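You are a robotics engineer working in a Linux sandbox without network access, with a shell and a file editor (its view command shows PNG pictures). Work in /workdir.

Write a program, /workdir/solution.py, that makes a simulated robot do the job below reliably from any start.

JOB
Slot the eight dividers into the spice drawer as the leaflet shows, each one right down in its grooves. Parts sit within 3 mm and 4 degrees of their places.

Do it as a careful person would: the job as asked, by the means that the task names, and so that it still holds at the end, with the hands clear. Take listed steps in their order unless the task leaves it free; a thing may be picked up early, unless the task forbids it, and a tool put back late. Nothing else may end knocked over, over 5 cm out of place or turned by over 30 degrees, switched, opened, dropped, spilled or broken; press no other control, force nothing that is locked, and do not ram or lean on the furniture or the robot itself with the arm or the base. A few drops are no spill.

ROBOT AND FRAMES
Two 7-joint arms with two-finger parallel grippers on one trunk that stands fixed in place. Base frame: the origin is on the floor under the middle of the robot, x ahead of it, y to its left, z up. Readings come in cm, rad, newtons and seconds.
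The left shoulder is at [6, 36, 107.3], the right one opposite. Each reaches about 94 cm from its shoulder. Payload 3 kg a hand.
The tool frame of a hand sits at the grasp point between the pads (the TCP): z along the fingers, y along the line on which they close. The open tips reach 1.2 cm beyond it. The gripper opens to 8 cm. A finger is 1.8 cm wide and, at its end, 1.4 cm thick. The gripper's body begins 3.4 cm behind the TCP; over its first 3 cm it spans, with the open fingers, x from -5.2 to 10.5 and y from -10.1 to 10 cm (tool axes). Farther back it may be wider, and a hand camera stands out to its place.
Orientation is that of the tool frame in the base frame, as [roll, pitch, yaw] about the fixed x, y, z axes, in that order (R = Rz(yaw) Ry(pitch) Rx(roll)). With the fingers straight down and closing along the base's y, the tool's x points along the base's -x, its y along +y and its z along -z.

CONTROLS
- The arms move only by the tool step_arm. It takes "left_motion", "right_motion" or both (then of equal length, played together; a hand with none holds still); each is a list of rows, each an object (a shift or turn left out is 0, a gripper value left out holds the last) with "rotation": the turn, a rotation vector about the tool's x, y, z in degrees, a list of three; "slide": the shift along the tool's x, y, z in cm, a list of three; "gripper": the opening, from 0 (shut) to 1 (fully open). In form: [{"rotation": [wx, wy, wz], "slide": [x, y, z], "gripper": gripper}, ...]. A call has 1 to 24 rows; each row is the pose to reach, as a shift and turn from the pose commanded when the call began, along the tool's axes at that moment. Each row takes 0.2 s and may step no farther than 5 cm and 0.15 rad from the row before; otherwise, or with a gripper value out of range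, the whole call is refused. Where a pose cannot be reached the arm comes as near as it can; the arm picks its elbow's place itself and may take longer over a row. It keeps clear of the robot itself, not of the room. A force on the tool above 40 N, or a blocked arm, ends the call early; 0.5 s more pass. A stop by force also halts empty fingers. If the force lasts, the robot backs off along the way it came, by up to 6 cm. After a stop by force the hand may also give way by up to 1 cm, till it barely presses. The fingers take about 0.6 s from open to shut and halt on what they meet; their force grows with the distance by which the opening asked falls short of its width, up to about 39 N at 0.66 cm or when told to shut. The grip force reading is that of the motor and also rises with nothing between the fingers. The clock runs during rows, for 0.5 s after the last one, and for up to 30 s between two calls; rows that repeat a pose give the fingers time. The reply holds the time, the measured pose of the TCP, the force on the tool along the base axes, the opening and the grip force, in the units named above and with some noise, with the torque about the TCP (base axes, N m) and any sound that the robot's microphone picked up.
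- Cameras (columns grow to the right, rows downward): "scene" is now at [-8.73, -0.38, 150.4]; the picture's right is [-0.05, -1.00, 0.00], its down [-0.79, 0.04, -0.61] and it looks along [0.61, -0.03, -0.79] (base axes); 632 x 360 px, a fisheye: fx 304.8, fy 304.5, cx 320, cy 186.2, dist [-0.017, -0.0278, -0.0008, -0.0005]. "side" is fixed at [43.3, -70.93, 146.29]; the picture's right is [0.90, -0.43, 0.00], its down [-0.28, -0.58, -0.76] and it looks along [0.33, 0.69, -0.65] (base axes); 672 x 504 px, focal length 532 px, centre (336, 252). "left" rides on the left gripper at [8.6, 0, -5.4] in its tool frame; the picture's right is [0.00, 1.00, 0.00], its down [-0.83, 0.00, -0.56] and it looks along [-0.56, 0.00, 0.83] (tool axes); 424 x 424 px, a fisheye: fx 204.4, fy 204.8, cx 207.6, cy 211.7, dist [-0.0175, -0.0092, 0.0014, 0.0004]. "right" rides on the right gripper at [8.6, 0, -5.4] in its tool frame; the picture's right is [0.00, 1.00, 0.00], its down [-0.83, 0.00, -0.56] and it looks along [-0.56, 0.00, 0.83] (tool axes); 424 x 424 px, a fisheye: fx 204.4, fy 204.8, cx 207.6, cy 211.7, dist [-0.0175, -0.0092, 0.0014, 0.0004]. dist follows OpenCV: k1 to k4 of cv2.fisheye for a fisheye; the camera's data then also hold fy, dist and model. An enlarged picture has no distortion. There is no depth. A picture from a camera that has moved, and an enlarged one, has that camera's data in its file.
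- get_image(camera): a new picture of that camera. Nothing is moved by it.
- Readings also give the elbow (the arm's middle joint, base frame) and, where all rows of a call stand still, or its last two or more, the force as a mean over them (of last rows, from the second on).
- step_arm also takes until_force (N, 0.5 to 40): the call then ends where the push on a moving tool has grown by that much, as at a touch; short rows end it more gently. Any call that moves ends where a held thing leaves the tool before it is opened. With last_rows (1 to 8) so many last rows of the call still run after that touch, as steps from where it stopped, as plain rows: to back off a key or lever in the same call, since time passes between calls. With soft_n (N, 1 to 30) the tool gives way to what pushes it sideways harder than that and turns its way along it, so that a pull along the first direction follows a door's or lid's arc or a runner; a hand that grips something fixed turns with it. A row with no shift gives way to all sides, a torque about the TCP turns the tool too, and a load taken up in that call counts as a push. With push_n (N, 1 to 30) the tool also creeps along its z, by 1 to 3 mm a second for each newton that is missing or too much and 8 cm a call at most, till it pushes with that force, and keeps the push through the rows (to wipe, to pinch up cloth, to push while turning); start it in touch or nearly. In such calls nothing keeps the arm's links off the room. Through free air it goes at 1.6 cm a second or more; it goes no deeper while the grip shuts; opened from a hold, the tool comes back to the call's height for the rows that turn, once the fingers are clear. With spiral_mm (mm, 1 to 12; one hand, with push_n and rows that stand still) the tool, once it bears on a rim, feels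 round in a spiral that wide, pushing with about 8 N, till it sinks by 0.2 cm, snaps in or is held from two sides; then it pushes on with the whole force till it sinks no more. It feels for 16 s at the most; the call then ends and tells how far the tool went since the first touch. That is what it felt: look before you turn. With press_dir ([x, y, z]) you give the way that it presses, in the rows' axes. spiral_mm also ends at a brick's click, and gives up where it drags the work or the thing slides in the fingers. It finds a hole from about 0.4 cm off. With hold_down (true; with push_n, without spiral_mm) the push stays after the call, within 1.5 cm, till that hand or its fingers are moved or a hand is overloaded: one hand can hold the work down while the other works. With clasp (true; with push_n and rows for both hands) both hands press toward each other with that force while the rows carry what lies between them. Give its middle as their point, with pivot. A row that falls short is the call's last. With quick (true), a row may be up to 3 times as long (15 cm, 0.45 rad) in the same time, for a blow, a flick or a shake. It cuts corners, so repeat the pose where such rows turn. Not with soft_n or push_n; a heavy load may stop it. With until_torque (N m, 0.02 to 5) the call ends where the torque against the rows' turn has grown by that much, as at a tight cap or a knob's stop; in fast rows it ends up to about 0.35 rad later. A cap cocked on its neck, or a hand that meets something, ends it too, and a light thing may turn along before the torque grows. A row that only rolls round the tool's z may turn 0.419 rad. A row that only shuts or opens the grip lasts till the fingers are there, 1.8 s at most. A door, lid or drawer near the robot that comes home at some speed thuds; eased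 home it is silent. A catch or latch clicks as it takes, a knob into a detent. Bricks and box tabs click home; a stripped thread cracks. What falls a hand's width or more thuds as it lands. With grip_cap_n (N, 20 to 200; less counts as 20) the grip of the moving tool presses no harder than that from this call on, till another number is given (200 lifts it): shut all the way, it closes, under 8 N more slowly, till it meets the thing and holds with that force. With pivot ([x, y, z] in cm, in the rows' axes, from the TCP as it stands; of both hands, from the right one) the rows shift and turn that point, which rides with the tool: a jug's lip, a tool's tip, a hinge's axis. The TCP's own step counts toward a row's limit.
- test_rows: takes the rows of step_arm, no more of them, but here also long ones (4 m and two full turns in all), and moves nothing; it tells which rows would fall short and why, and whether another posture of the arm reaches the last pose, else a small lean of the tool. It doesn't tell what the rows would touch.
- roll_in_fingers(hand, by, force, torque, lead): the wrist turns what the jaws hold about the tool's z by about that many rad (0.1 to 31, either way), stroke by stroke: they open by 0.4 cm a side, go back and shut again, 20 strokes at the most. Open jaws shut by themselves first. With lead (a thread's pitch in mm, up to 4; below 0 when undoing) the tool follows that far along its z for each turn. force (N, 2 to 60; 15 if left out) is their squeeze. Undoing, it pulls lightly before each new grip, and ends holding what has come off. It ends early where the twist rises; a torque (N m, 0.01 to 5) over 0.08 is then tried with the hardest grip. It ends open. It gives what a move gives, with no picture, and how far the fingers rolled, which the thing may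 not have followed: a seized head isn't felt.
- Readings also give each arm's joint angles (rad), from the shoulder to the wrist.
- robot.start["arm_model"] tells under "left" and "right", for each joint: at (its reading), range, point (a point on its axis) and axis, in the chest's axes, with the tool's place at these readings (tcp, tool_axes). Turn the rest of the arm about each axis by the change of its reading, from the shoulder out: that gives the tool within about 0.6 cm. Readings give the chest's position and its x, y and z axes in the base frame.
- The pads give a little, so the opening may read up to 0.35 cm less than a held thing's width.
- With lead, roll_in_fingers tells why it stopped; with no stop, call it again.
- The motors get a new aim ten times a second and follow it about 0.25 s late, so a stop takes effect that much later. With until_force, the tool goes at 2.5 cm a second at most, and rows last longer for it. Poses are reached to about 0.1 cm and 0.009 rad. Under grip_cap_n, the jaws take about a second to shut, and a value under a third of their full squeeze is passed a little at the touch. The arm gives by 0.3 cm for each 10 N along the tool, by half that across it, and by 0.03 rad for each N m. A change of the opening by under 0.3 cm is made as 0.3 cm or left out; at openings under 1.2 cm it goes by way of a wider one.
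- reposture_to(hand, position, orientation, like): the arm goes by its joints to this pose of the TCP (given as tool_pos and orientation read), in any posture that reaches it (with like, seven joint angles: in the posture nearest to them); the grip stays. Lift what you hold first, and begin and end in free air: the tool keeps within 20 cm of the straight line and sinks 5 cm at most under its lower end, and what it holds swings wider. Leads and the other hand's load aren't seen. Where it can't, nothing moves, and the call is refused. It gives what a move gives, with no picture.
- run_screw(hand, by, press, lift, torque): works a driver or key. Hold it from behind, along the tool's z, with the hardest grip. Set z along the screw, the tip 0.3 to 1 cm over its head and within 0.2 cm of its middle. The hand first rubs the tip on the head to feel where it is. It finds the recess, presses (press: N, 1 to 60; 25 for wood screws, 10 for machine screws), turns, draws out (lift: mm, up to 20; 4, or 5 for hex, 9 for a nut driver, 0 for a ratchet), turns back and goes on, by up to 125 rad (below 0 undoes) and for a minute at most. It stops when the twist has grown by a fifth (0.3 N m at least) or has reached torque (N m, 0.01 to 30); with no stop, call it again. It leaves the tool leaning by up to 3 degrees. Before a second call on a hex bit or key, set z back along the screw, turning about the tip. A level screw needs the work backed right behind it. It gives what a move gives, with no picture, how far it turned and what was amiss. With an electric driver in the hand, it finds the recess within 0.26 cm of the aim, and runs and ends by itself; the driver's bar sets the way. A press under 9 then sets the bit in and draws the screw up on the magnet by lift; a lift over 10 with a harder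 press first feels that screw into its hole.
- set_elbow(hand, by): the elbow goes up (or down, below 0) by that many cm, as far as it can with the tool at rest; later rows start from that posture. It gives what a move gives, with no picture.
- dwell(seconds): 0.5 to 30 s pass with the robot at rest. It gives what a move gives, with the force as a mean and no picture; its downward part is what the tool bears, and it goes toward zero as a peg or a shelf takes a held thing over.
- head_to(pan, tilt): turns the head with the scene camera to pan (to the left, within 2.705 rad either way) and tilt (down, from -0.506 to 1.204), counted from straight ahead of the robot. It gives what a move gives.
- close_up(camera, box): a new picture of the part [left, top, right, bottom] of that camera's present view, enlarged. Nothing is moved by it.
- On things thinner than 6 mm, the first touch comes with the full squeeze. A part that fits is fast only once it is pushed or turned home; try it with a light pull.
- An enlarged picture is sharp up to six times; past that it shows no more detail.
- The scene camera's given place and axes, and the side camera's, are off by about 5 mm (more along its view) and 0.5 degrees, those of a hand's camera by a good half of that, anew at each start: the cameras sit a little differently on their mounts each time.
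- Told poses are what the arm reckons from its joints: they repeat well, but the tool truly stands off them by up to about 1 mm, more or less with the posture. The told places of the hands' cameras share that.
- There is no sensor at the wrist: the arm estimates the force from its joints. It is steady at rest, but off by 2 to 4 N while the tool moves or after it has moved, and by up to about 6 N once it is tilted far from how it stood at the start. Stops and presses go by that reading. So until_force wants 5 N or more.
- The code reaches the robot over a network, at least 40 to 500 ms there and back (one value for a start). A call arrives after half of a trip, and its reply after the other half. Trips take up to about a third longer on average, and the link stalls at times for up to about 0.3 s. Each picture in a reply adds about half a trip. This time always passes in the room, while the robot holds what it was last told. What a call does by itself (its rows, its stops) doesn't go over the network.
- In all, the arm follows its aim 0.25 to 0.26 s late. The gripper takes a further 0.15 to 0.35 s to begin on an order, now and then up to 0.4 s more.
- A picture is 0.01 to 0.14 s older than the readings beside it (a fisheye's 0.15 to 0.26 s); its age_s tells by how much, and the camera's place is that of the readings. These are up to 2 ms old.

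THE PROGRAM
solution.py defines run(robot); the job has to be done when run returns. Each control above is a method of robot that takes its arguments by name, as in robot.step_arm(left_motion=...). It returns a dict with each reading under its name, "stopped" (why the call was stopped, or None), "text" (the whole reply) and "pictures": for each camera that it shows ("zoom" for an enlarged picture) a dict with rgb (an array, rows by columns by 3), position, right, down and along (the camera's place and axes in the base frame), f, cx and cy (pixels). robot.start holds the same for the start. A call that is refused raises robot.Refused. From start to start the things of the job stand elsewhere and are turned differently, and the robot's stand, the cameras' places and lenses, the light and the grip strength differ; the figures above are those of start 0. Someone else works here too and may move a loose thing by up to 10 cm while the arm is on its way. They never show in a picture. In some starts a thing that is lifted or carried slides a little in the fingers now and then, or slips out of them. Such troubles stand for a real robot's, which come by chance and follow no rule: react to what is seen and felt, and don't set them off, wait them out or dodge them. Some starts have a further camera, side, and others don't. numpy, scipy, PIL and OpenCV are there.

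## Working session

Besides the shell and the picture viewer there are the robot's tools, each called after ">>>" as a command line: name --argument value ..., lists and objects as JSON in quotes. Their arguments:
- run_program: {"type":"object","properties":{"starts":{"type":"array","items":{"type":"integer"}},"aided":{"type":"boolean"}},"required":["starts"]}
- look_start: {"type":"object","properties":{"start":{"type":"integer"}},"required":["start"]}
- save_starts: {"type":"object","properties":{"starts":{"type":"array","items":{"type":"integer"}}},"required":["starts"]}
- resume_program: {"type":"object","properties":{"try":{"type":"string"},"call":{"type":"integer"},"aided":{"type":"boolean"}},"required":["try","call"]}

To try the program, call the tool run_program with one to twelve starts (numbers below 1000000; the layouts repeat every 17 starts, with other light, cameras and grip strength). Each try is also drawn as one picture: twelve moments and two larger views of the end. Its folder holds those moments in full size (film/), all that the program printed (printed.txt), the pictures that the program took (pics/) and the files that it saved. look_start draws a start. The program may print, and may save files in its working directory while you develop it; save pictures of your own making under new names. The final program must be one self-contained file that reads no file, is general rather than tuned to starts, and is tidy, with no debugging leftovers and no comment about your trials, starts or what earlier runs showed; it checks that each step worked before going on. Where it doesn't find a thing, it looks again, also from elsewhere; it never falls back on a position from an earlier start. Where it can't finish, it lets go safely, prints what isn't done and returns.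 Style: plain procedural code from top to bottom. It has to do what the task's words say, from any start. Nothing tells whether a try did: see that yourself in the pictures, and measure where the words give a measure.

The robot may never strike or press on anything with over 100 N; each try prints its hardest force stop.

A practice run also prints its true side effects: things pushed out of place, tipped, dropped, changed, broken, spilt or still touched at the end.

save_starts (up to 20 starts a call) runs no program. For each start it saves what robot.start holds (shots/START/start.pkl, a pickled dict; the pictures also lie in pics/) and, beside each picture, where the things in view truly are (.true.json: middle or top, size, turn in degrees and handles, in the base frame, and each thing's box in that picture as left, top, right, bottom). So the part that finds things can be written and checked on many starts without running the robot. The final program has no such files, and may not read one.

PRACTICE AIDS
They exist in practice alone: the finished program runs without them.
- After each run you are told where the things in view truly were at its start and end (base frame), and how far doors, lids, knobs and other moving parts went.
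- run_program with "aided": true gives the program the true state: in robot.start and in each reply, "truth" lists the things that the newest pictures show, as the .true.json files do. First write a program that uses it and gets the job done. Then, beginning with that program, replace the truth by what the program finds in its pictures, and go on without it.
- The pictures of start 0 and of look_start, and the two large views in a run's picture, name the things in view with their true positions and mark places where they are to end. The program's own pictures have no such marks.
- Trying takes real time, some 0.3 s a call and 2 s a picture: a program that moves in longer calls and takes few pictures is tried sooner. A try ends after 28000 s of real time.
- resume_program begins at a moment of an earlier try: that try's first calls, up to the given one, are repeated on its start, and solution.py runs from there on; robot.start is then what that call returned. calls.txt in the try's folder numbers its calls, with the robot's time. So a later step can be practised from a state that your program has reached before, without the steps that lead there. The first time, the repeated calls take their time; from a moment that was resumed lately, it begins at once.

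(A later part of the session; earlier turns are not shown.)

View /workdir/view/scenes0.png

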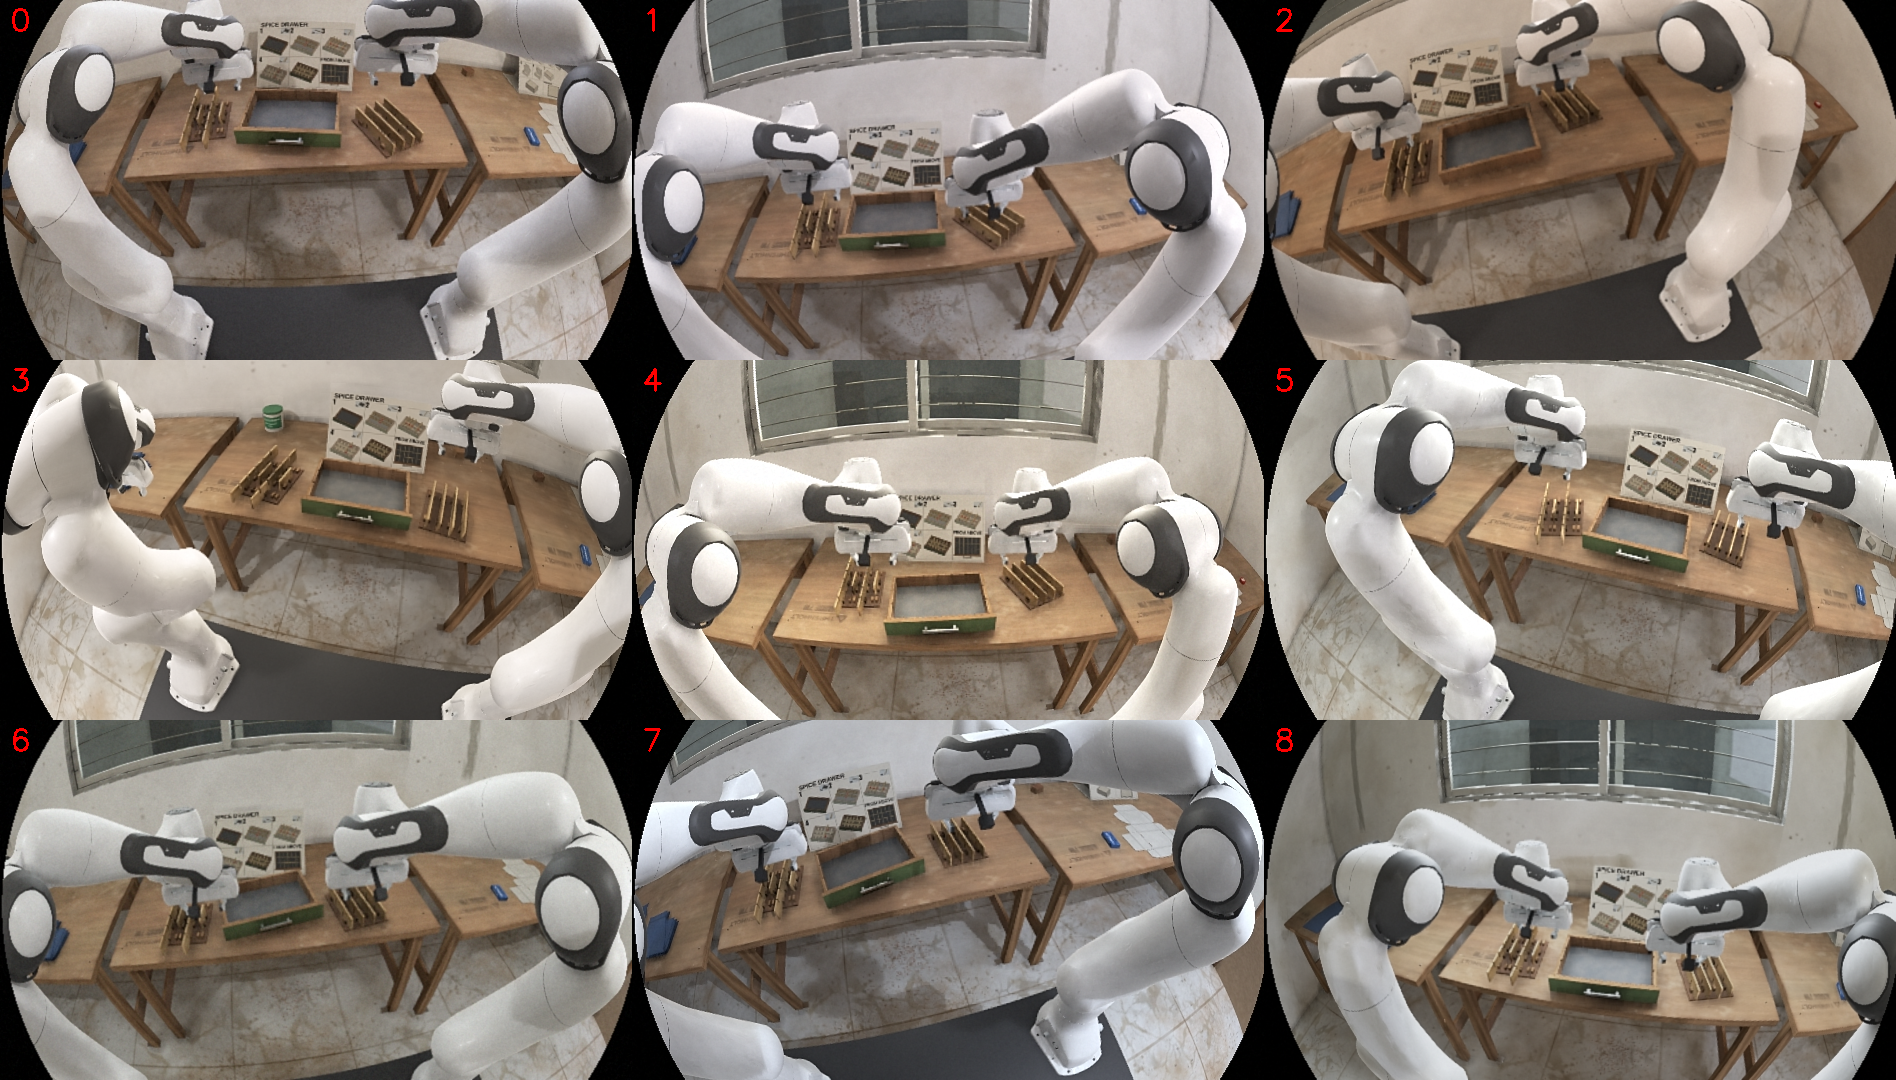

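View /workdir/view/scenes1.png

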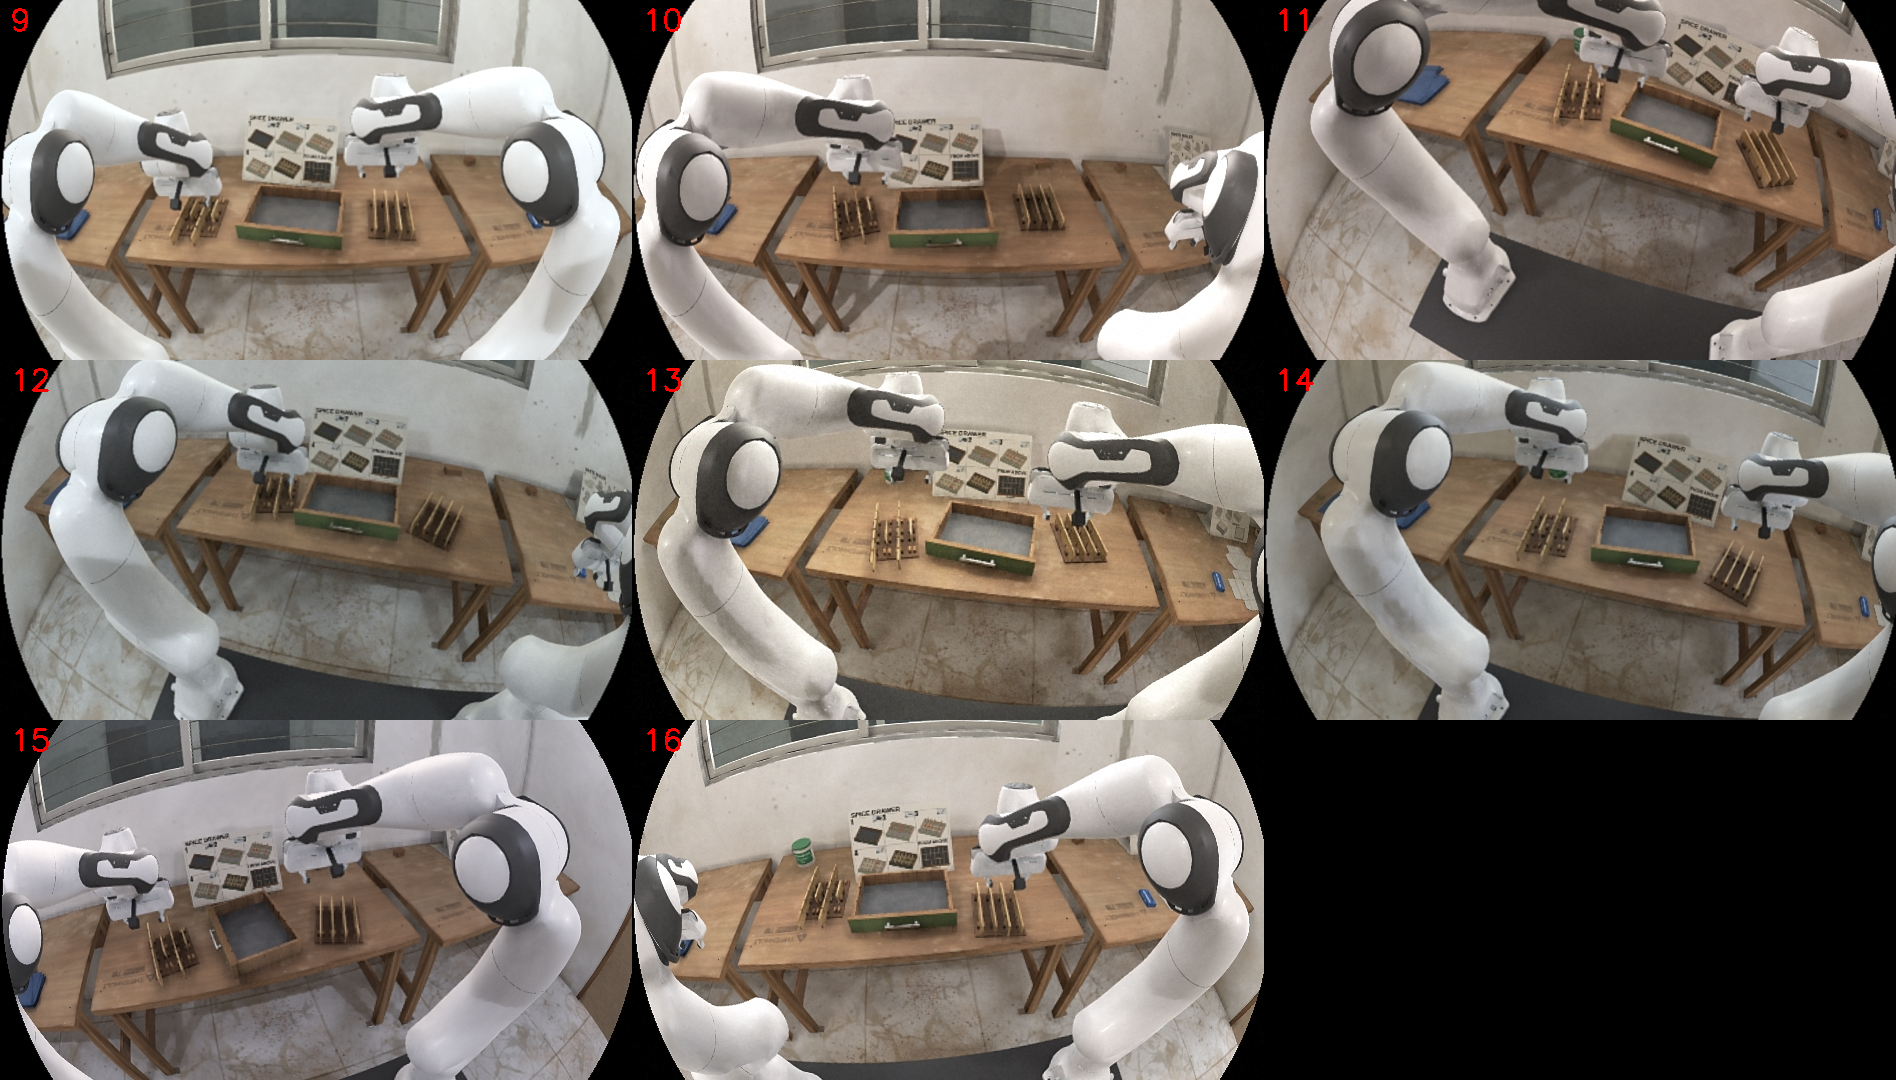

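```bash
cd /workdir; cat > solution.py <<'EOF'
import numpy as np
def run(robot):
    r=robot.close_up(camera="scene", box=[250,15,360,100])
    print(r['text']); print({k:(v.shape if k=='rgb' else v) for k,v in r['pictures']['zoom'].items()})
    r=robot.close_up(camera="side", box=[400,70,600,310])
    r=robot.close_up(camera="side", box=[260,170,445,335])
    r=robot.close_up(camera="side", box=[300,300,485,485])
    r=robot.close_up(camera="side", box=[260,115,370,200])
    r=robot.close_up(camera="scene", box=[228,80,348,155])
    r=robot.close_up(camera="left", box=[225,150,345,290])
    print(r['text']); print({k:(v.shape if k=='rgb' else v) for k,v in r['pictures']['zoom'].items()})
    r=robot.close_up(camera="right", box=[200,280,330,360])
    r=robot.get_image(camera="left")
    print(r['text'])
    print([a for a in dir(robot) if not a.startswith('_')])
    r=robot.step_arm(left_motion=[{"slide":[0,0,-1]}])
    print(r['text'], r.keys(), r['pictures'].keys())
    r=robot.test_rows(left_motion=[{"slide":[-30,0,10]}])
    print(r)
EOF
```

```text
(no output)
```

>>> run_program --starts '[0]' --aided true

```text
start 0: the program ran to its end; ended at 2 s after 11 calls; force stops 0; side effects: none; picture: runs/002_start0/film.png
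truly, at the start (base frame, cm): spice drawer middle [79.1, 6.0, 77.4], turned -97.0 degrees; long divider middle [83.2, 47.1, 77.4], turned 3.0 degrees; long divider middle [83.6, 38.1, 77.4], turned 3.0 degrees; cross divider middle [70.0, -23.4, 77.4], turned 26.0 degrees; cross divider middle [72.0, -27.5, 77.4], turned 26.0 degrees; cross divider middle [74.0, -31.5, 77.4], turned 26.0 degrees; cross divider middle [75.9, -35.6, 77.4], turned 26.0 degrees; short divider middle [83.4, 42.6, 77.4], turned 3.0 degrees; short divider middle [83.8, 33.6, 77.4], turned 3.0 degrees; strip stand middle [83.5, 40.4, 75.2], turned -87.0 degrees; strip stand middle [73.0, -29.5, 75.2], turned -64.0 degrees
truly, at the end (base frame, cm): spice drawer middle [79.1, 6.0, 77.4], turned -97.0 degrees; long divider middle [83.2, 47.1, 77.4], turned 3.0 degrees; long divider middle [83.6, 38.1, 77.4], turned 3.0 degrees; cross divider middle [70.0, -23.4, 77.4], turned 26.0 degrees; cross divider middle [72.0, -27.5, 77.4], turned 26.0 degrees; cross divider middle [74.0, -31.5, 77.4], turned 26.0 degrees; cross divider middle [75.9, -35.6, 77.4], turned 26.0 degrees; short divider middle [83.4, 42.6, 77.4], turned 3.0 degrees; short divider middle [83.8, 33.6, 77.4], turned 3.0 degrees; strip stand middle [83.5, 40.4, 75.2], turned -87.0 degrees; strip stand middle [73.0, -29.5, 75.2], turned -64.0 degrees
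39.8]
left joints allow a turn about the tool's z of: [3.84, -1.92]
chest position: [0.0, -0.01, 107.29]
chest axes: [[1.0, 0.0, 0.0], [0.0, 1.0, 0.0], [0.0, 0.0, 1.0]]
head pan, tilt: [-0.051, 0.916] dict_keys(['stopped', 'text', 'time', 'left_tool_pos', 'left_orientation', 'left_force', 'left_moment', 'left_gripper_width', 'left_finger_force', 'left_joint angles', 'left_elbow', 'right_tool_pos', 'right_orientation', 'right_force', 'right_moment', 'right_gripper_width', 'right_finger_force', 'right_joint angles', 'right_elbow', "left joints allow a turn about the tool's z of", 'chest position', 'chest axes', 'head pan, tilt', 'truth', 'pictures']) dict_keys([])
{'stopped': None, 'text': 'left hand would fall short: row 1 (row 1: the arm is stretched; short by 9.2 cm and 0.0 rad; no clear posture reaches the last pose from here)', 'left hand would fall short': 'row 1 (row 1: the arm is stretched; short by 9.2 cm and 0.0 rad; no clear posture reaches the last pose from here)', 'truth': [{'name': 'spice drawer', 'centre': [79.1, 6.0, 77.4], 'size': [37.6, 28.6, 6.8], 'yaw': -97.0, 'tilt': 0, 'foot_top_z': [74.0, 80.8]}, {'name': 'long divider', 'centre': [83.2, 47.1, 77.4], 'size': [33.9, 0.6, 5.0], 'yaw': 3.0, 'tilt': 0, 'foot_top_z': [74.9, 79.9]}, {'name': 'long divider', 'centre': [83.6, 38.1, 77.4], 'size': [33.9, 0.6, 5.0], 'yaw': 3.0, 'tilt': 0, 'foot_top_z': [74.9, 79.9]}, {'name': 'cross divider', 'centre': [70.0, -23.4, 77.4], 'size': [23.1, 0.6, 5.0], 'yaw': 26.0, 'tilt': 0, 'foot_top_z': [74.9, 79.9]}, {'name': 'cross divider', 'centre': [72.0, -27.5, 77.4], 'size': [23.1, 0.6, 5.0], 'yaw': 26.0, 'tilt': 0, 'foot_top_z': [74.9, 79.9]}, {'name': 'cross divider', 'centre': [74.0, -31.5, 77.4], 'size': [23.1, 0.6, 5.0], 'yaw': 26.0, 'tilt': 0, 'foot_top_z': [74.9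, 79.9]}, {'name': 'cross divider', 'centre': [75.9, -35.6, 77.4], 'size': [23.1, 0.6, 5.0], 'yaw': 26.0, 'tilt': 0, 'foot_top_z': [74.9, 79.9]}, {'name': 'short divider', 'centre': [83.4, 42.6, 77.4], 'size': [9.3, 0.6, 5.0], 'yaw': 3.0, 'tilt': 0, 'foot_top_z': [74.9, 79.9]}, {'name': 'short divider', 'centre': [83.8, 33.6, 77.4], 'size': [9.3, 0.6, 5.0], 'yaw': 3.0, 'tilt': 0, 'foot_top_z': [74.9, 79.9]}, {'name': 'strip stand', 'centre': [83.5, 40.4, 75.2], 'size': [17.9, 22.0, 2.5], 'yaw': -87.0, 'tilt': 0, 'foot_top_z': [74.0, 76.5]}, {'name': 'strip stand', 'centre': [73.0, -29.5, 75.2], 'size': [17.9, 22.0, 2.5], 'yaw': -64.0, 'tilt': 0, 'foot_top_z': [74.0, 76.5]}], 'pictures': {}}
```

```bash
cd /workdir; ls -R runs; cat runs/002_start0/printed.txt | head -120; cat runs/002_start0/calls.txt
```

```text
runs:
002_start0

runs/002_start0:
calls.txt
film
film.png
pics
printed.txt
solution.py

runs/002_start0/film:
00_0s.png
01_0s.png
02_0s.png
03_0s.png
04_0s.png
05_0s.png
06_2s.png
07_2s.png
08_2s.png
09_2s.png
10_2s.png
11_2s.png

runs/002_start0/pics:
000_left.json
000_left.png
000_right.json
000_right.png
000_scene.json
000_scene.png
000_side.json
000_side.png
001_zoom.json
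001_zoom.png
002_zoom.json
002_zoom.png
003_zoom.json
003_zoom.png
004_zoom.json
004_zoom.png
005_zoom.json
005_zoom.png
006_zoom.json
006_zoom.png
007_zoom.json
007_zoom.png
008_zoom.json
008_zoom.png
009_left.json
009_left.png
4.98 times; it has an f, cx and cy of its own
{'position': array([ -8.73,  -0.38, 150.4 ]), 'right': array([-0.0499, -0.9988,  0.    ]), 'down': array([-0.7923,  0.0396, -0.6089]), 'along': array([ 0.6081, -0.0304, -0.7933]), 'f': 1519.0, 'cx': 404.2, 'cy': 1032.4, 'age_s': 0.234, 'rgb': (632, 632, 3)}
2.38 times; it has an f, cx and cy of its own
{'position': array([ 55.39,  24.43, 108.2 ]), 'right': array([2.e-04, 1.e+00, 6.e-04]), 'down': array([ 8.272e-01, -5.000e-04,  5.618e-01]), 'along': array([ 5.618e-01,  4.000e-04, -8.272e-01]), 'f': 486.9, 'cx': -20.1, 'cy': 183.8, 'age_s': 0.178, 'rgb': (424, 424, 3)}
taken
['Refused', 'start']
time: 1.7
left_tool_pos: [63.93, 24.43, 103.75]
left_orientation: [-3.142, 0.0, 3.141]
left_force: [-1.3, 0.6, -2.7]
left_moment: [0.03, -0.16, 0.03]
left_gripper_width: 7.99
left_finger_force: 0.1
left_joint angles: [0.096, 0.159, 0.106, 1.955, -0.019, 1.028, 0.209]
left_elbow: [18.9, 33.89, 137.17]
right_tool_pos: [53.63, -21.47, 109.54]
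right_orientation: [-3.142, 0.0, 3.141]
right_force: [0.1, 0.0, 0.1]
right_moment: [0.02, -0.01, 0.01]
right_gripper_width: 7.99
right_finger_force: 0.0
right_joint angles: [0.195, -0.168, 0.096, 2.196, 0.017, 1.114, 0.283]
right_elbow: [8.61, -34.71, 139.8]
left joints allow a turn about the tool's z of: [3.84, -1.92]
chest position: [0.0, -0.01, 107.29]
chest axes: [[1.0, 0.0, 0.0], [0.0, 1.0, 0.0], [0.0, 0.0, 1.0]]
head pan, tilt: [-0.051, 0.916] dict_keys(['stopped', 'text', 'time', 'left_tool_pos', 'left_orientation', 'left_force', 'left_moment', 'left_gripper_width', 'left_finger_force', 'left_joint angles', 'left_elbow', 'right_tool_pos', 'right_orientation', 'right_force', 'right_moment', 'right_gripper_width', 'right_finger_force', 'right_joint angles', 'right_elbow', "left joints allow a turn about the tool's z of", 'chest position', 'chest axes', 'head pan, tilt', 'truth', 'pictures']) dict_keys([])
{'stopped': None, 'text': 'left hand would fall short: row 1 (row 1: the arm is stretched; short by 9.2 cm and 0.0 rad; no clear posture reaches the last pose from here)', 'left hand would fall short': 'row 1 (row 1: the arm is stretched; short by 9.2 cm and 0.0 rad; no clear posture reaches the last pose from here)', 'truth': [{'name': 'spice drawer', 'centre': [79.1, 6.0, 77.4], 'size': [37.6, 28.6, 6.8], 'yaw': -97.0, 'tilt': 0, 'foot_top_z': [74.0, 80.8]}, {'name': 'long divider', 'centre': [83.2, 47.1, 77.4], 'size': [33.9, 0.6, 5.0], 'yaw': 3.0, 'tilt': 0, 'foot_top_z': [74.9, 79.9]}, {'name': 'long divider', 'centre': [83.6, 38.1, 77.4], 'size': [33.9, 0.6, 5.0], 'yaw': 3.0, 'tilt': 0, 'foot_top_z': [74.9, 79.9]}, {'name': 'cross divider', 'centre': [70.0, -23.4, 77.4], 'size': [23.1, 0.6, 5.0], 'yaw': 26.0, 'tilt': 0, 'foot_top_z': [74.9, 79.9]}, {'name': 'cross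 divider', 'centre': [72.0, -27.5, 77.4], 'size': [23.1, 0.6, 5.0], 'yaw': 26.0, 'tilt': 0, 'foot_top_z': [74.9, 79.9]}, {'name': 'cross divider', 'centre': [74.0, -31.5, 77.4], 'size': [23.1, 0.6, 5.0], 'yaw': 26.0, 'tilt': 0, 'foot_top_z': [74.9, 79.9]}, {'name': 'cross divider', 'centre': [75.9, -35.6, 77.4], 'size': [23.1, 0.6, 5.0], 'yaw': 26.0, 'tilt': 0, 'foot_top_z': [74.9, 79.9]}, {'name': 'short divider', 'centre': [83.4, 42.6, 77.4], 'size': [9.3, 0.6, 5.0], 'yaw': 3.0, 'tilt': 0, 'foot_top_z': [74.9, 79.9]}, {'name': 'short divider', 'centre': [83.8, 33.6, 77.4], 'size': [9.3, 0.6, 5.0], 'yaw': 3.0, 'tilt': 0, 'foot_top_z': [74.9, 79.9]}, {'name': 'strip stand', 'centre': [83.5, 40.4, 75.2], 'size': [17.9, 22.0, 2.5], 'yaw': -87.0, 'tilt': 0, 'foot_top_z': [74.0, 76.5]}, {'name': 'strip stand', 'centre': [73.0, -29.5, 75.2], 'size': [17.9, 22.0, 2.5], 'yaw': -64.0, 'tilt': 0, 'foot_top_z': [74.0, 76.5]}], 'pictures': {}}
1 0.1 s close_up
2 0.1 s close_up
3 0.2 s close_up
4 0.4 s close_up
5 0.5 s close_up
6 0.6 s close_up
7 0.7 s close_up
8 0.8 s close_up
9 0.9 s get_image
10 1.7 s step_arm
11 1.8 s test_rows
```

View /workdir/runs/002_start0/film.png

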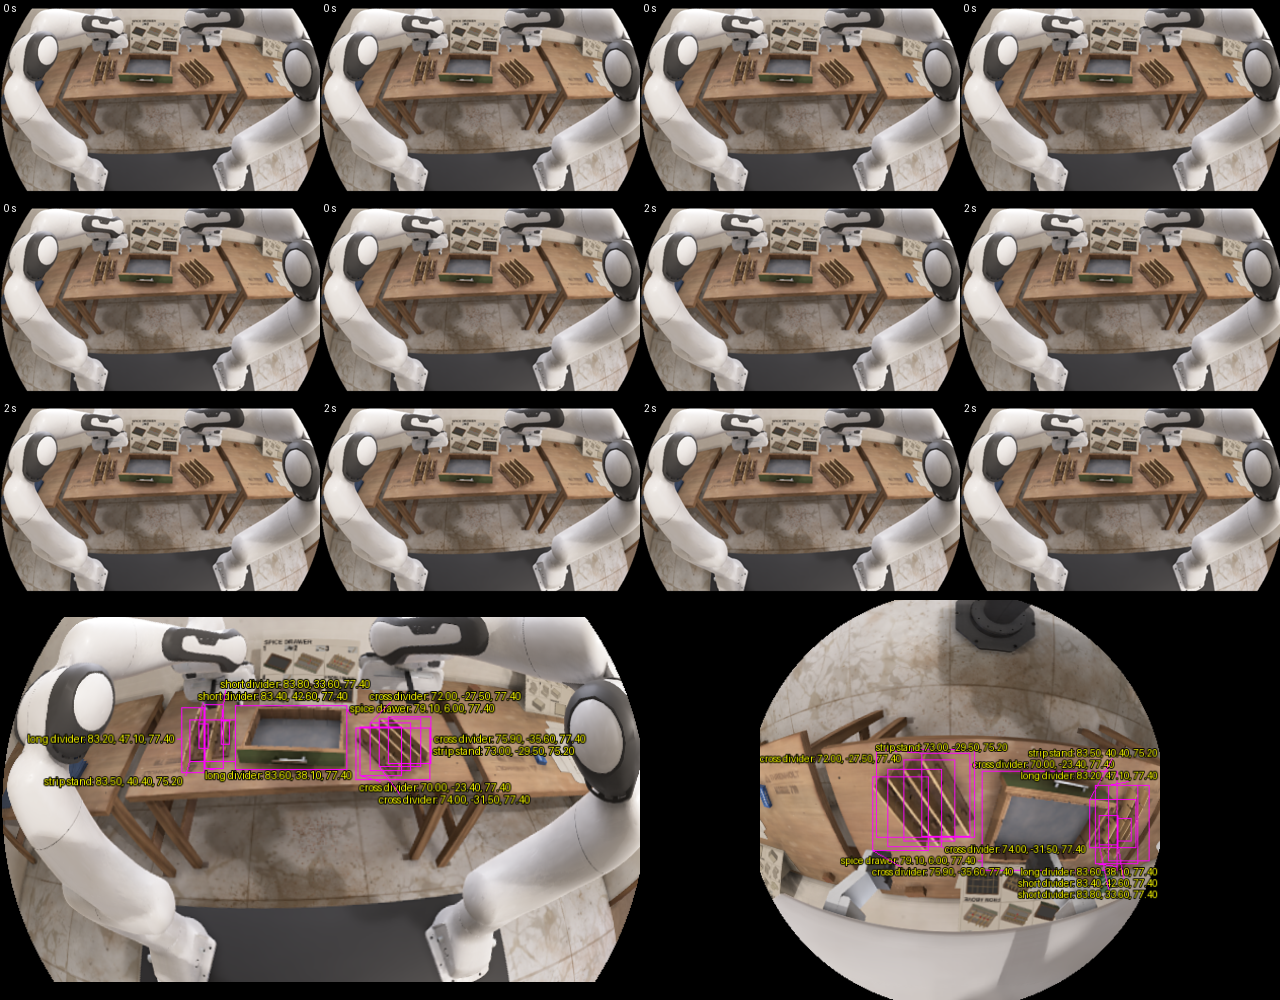

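View /workdir/runs/002_start0/pics/001_zoom.png

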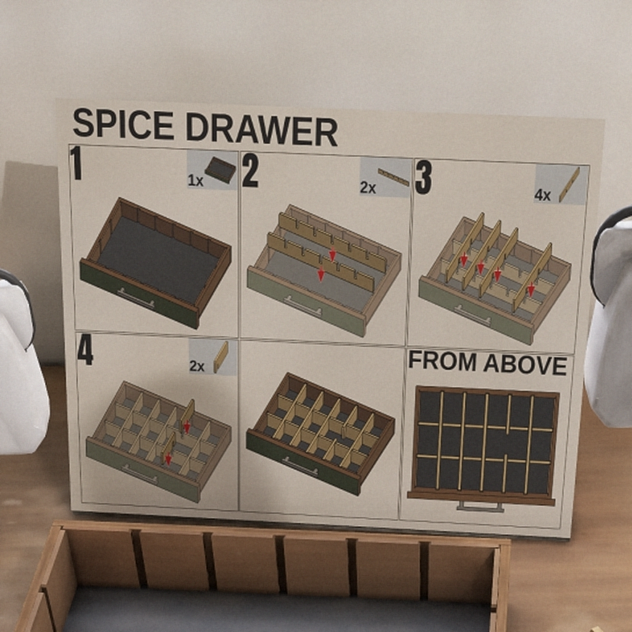

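View /workdir/runs/002_start0/pics/002_zoom.png

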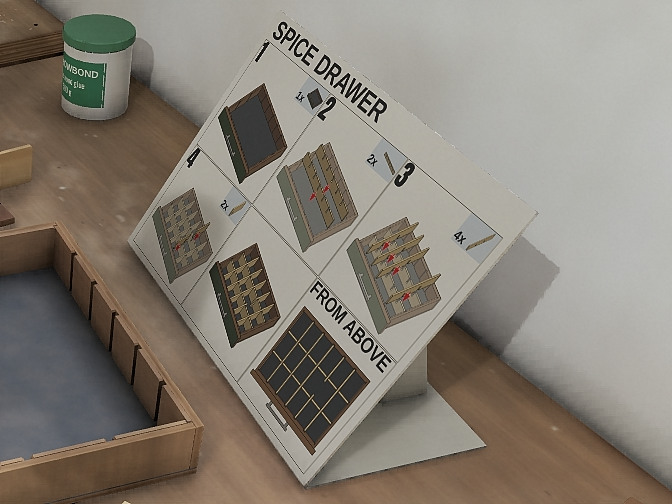

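View /workdir/runs/002_start0/pics/003_zoom.png

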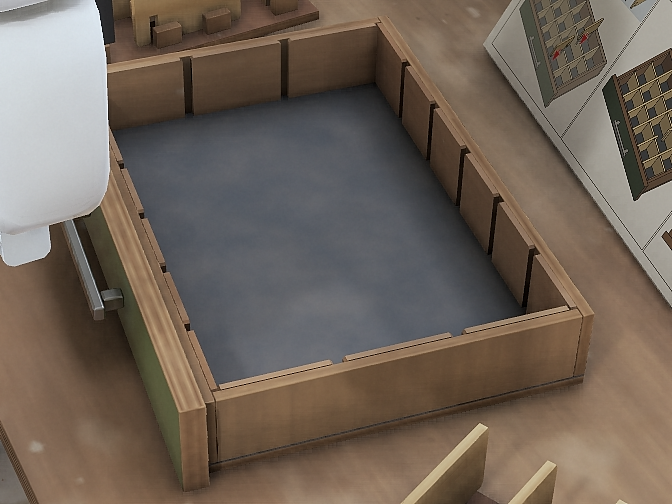

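View /workdir/runs/002_start0/pics/004_zoom.png

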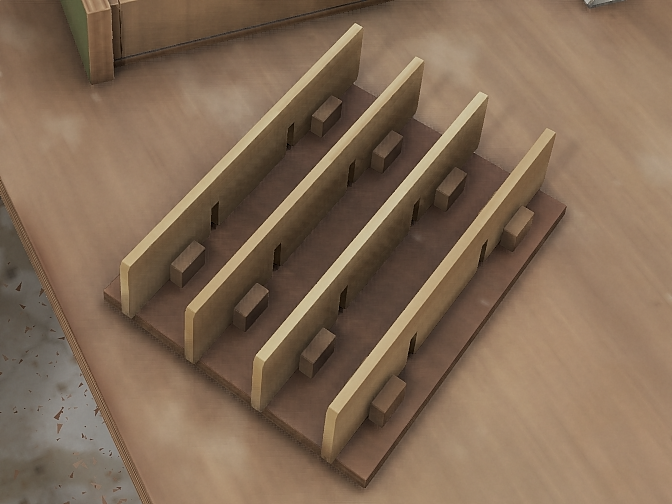

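View /workdir/runs/002_start0/pics/005_zoom.png

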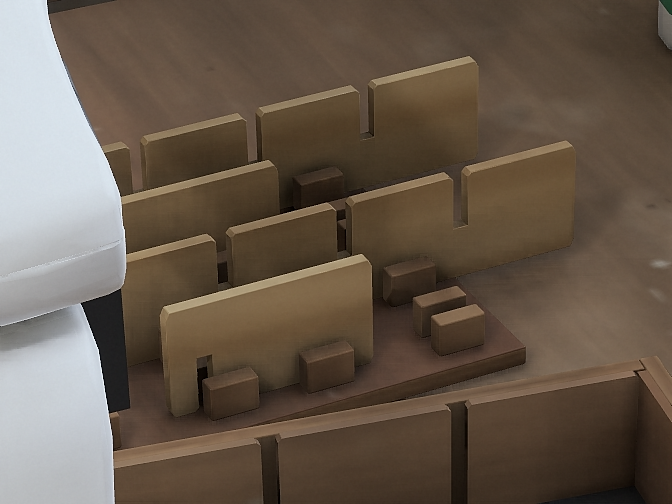

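View /workdir/runs/002_start0/pics/007_zoom.png

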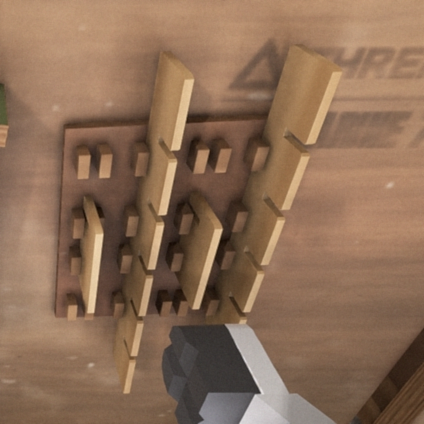

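```bash
cd /workdir; mkdir -p dev; cat > dev/base.py <<'EOF'
import numpy as np, cv2
from scipy.spatial.transform import Rotation as Rot

def pose_of(r, hand):
    return np.array(r[hand+'_tool_pos'],float), Rot.from_euler('xyz', r[hand+'_orientation']).as_matrix()

def down(yaw, lean=0.0):
    """yaw: heading of -tool x; lean: fingers tip forward along heading"""
    return Rot.from_euler('z',yaw,degrees=True).as_matrix() @ Rot.from_euler('y',-lean,degrees=True).as_matrix() @ np.diag([-1.,1,-1])

def rows_to(p0,R0,p1,R1,step=4.0,turn=0.12,grip=None,n=None):
    d=R0.T@(p1-p0); w=Rot.from_matrix(R0.T@R1).as_rotvec()
    n=n or int(max(1,np.ceil(np.linalg.norm(d)/step),np.ceil(np.linalg.norm(w)/turn)))
    out=[]
    for i in range(1,n+1):
        row={"slide":list(map(float,d*i/n)),"rotation":list(map(float,np.degrees(w)*i/n))}
        if grip is not None: row['gripper']=grip
        out.append(row)
    return out

def project(c,P):
    P=np.asarray(P,float)-c['position']
    x,y,z=P@c['right'],P@c['down'],P@c['along']
    if c.get('model')=='fisheye':
        r=np.hypot(x,y)+1e-12; t=np.arctan2(r,z); k=c['dist']; t2=t*t
        s=t*(1+t2*(k[0]+t2*(k[1]+t2*(k[2]+t2*k[3]))))/r
    else: s=1/z
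    return np.stack([c['f']*x*s+c['cx'],c.get('fy',c['f'])*y*s+c['cy']],-1)

def box_of(c,P,m=2):
    uv=project(c,P); h,w=c['rgb'].shape[:2]
    return [int(max(0,uv[:,0].min()-m)),int(max(0,uv[:,1].min()-m)),int(min(w,uv[:,0].max()+m)),int(min(h,uv[:,1].max()+m))]
EOF
cat dev/base.py > solution.py; cat >> solution.py <<'EOF'
def run(robot):
    r=robot.start
    mo={}
    for h,s in (('left',1),('right',-1)):
        p,R=pose_of(r,h)
        mo[h]=rows_to(p,R,np.array([50,48*s,112.]),down(0),n=14)
    r=robot.step_arm(left_motion=mo['left'],right_motion=mo['right'])
    r=robot.head_to(pan=0,tilt=0.62)
    print(r['text'], r['pictures'].keys())
    r=robot.get_image(camera='scene'); c=r['pictures']['scene']
    robot.close_up(camera='scene',box=box_of(c,[[100,30,74],[100,-20,74],[115,30,105],[115,-20,105]]))
    robot.close_up(camera='scene',box=box_of(c,[[60,62,74],[60,15,74],[105,62,80],[105,15,80]]))
    robot.close_up(camera='scene',box=box_of(c,[[55,30,74],[55,-25,74],[102,30,81],[102,-25,81]]))
    robot.close_up(camera='scene',box=box_of(c,[[55,-10,74],[55,-55,74],[102,-10,81],[102,-55,81]]))
    robot.close_up(camera='side',box=[200,90,420,260])
EOF
```

```text
(no output)
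```

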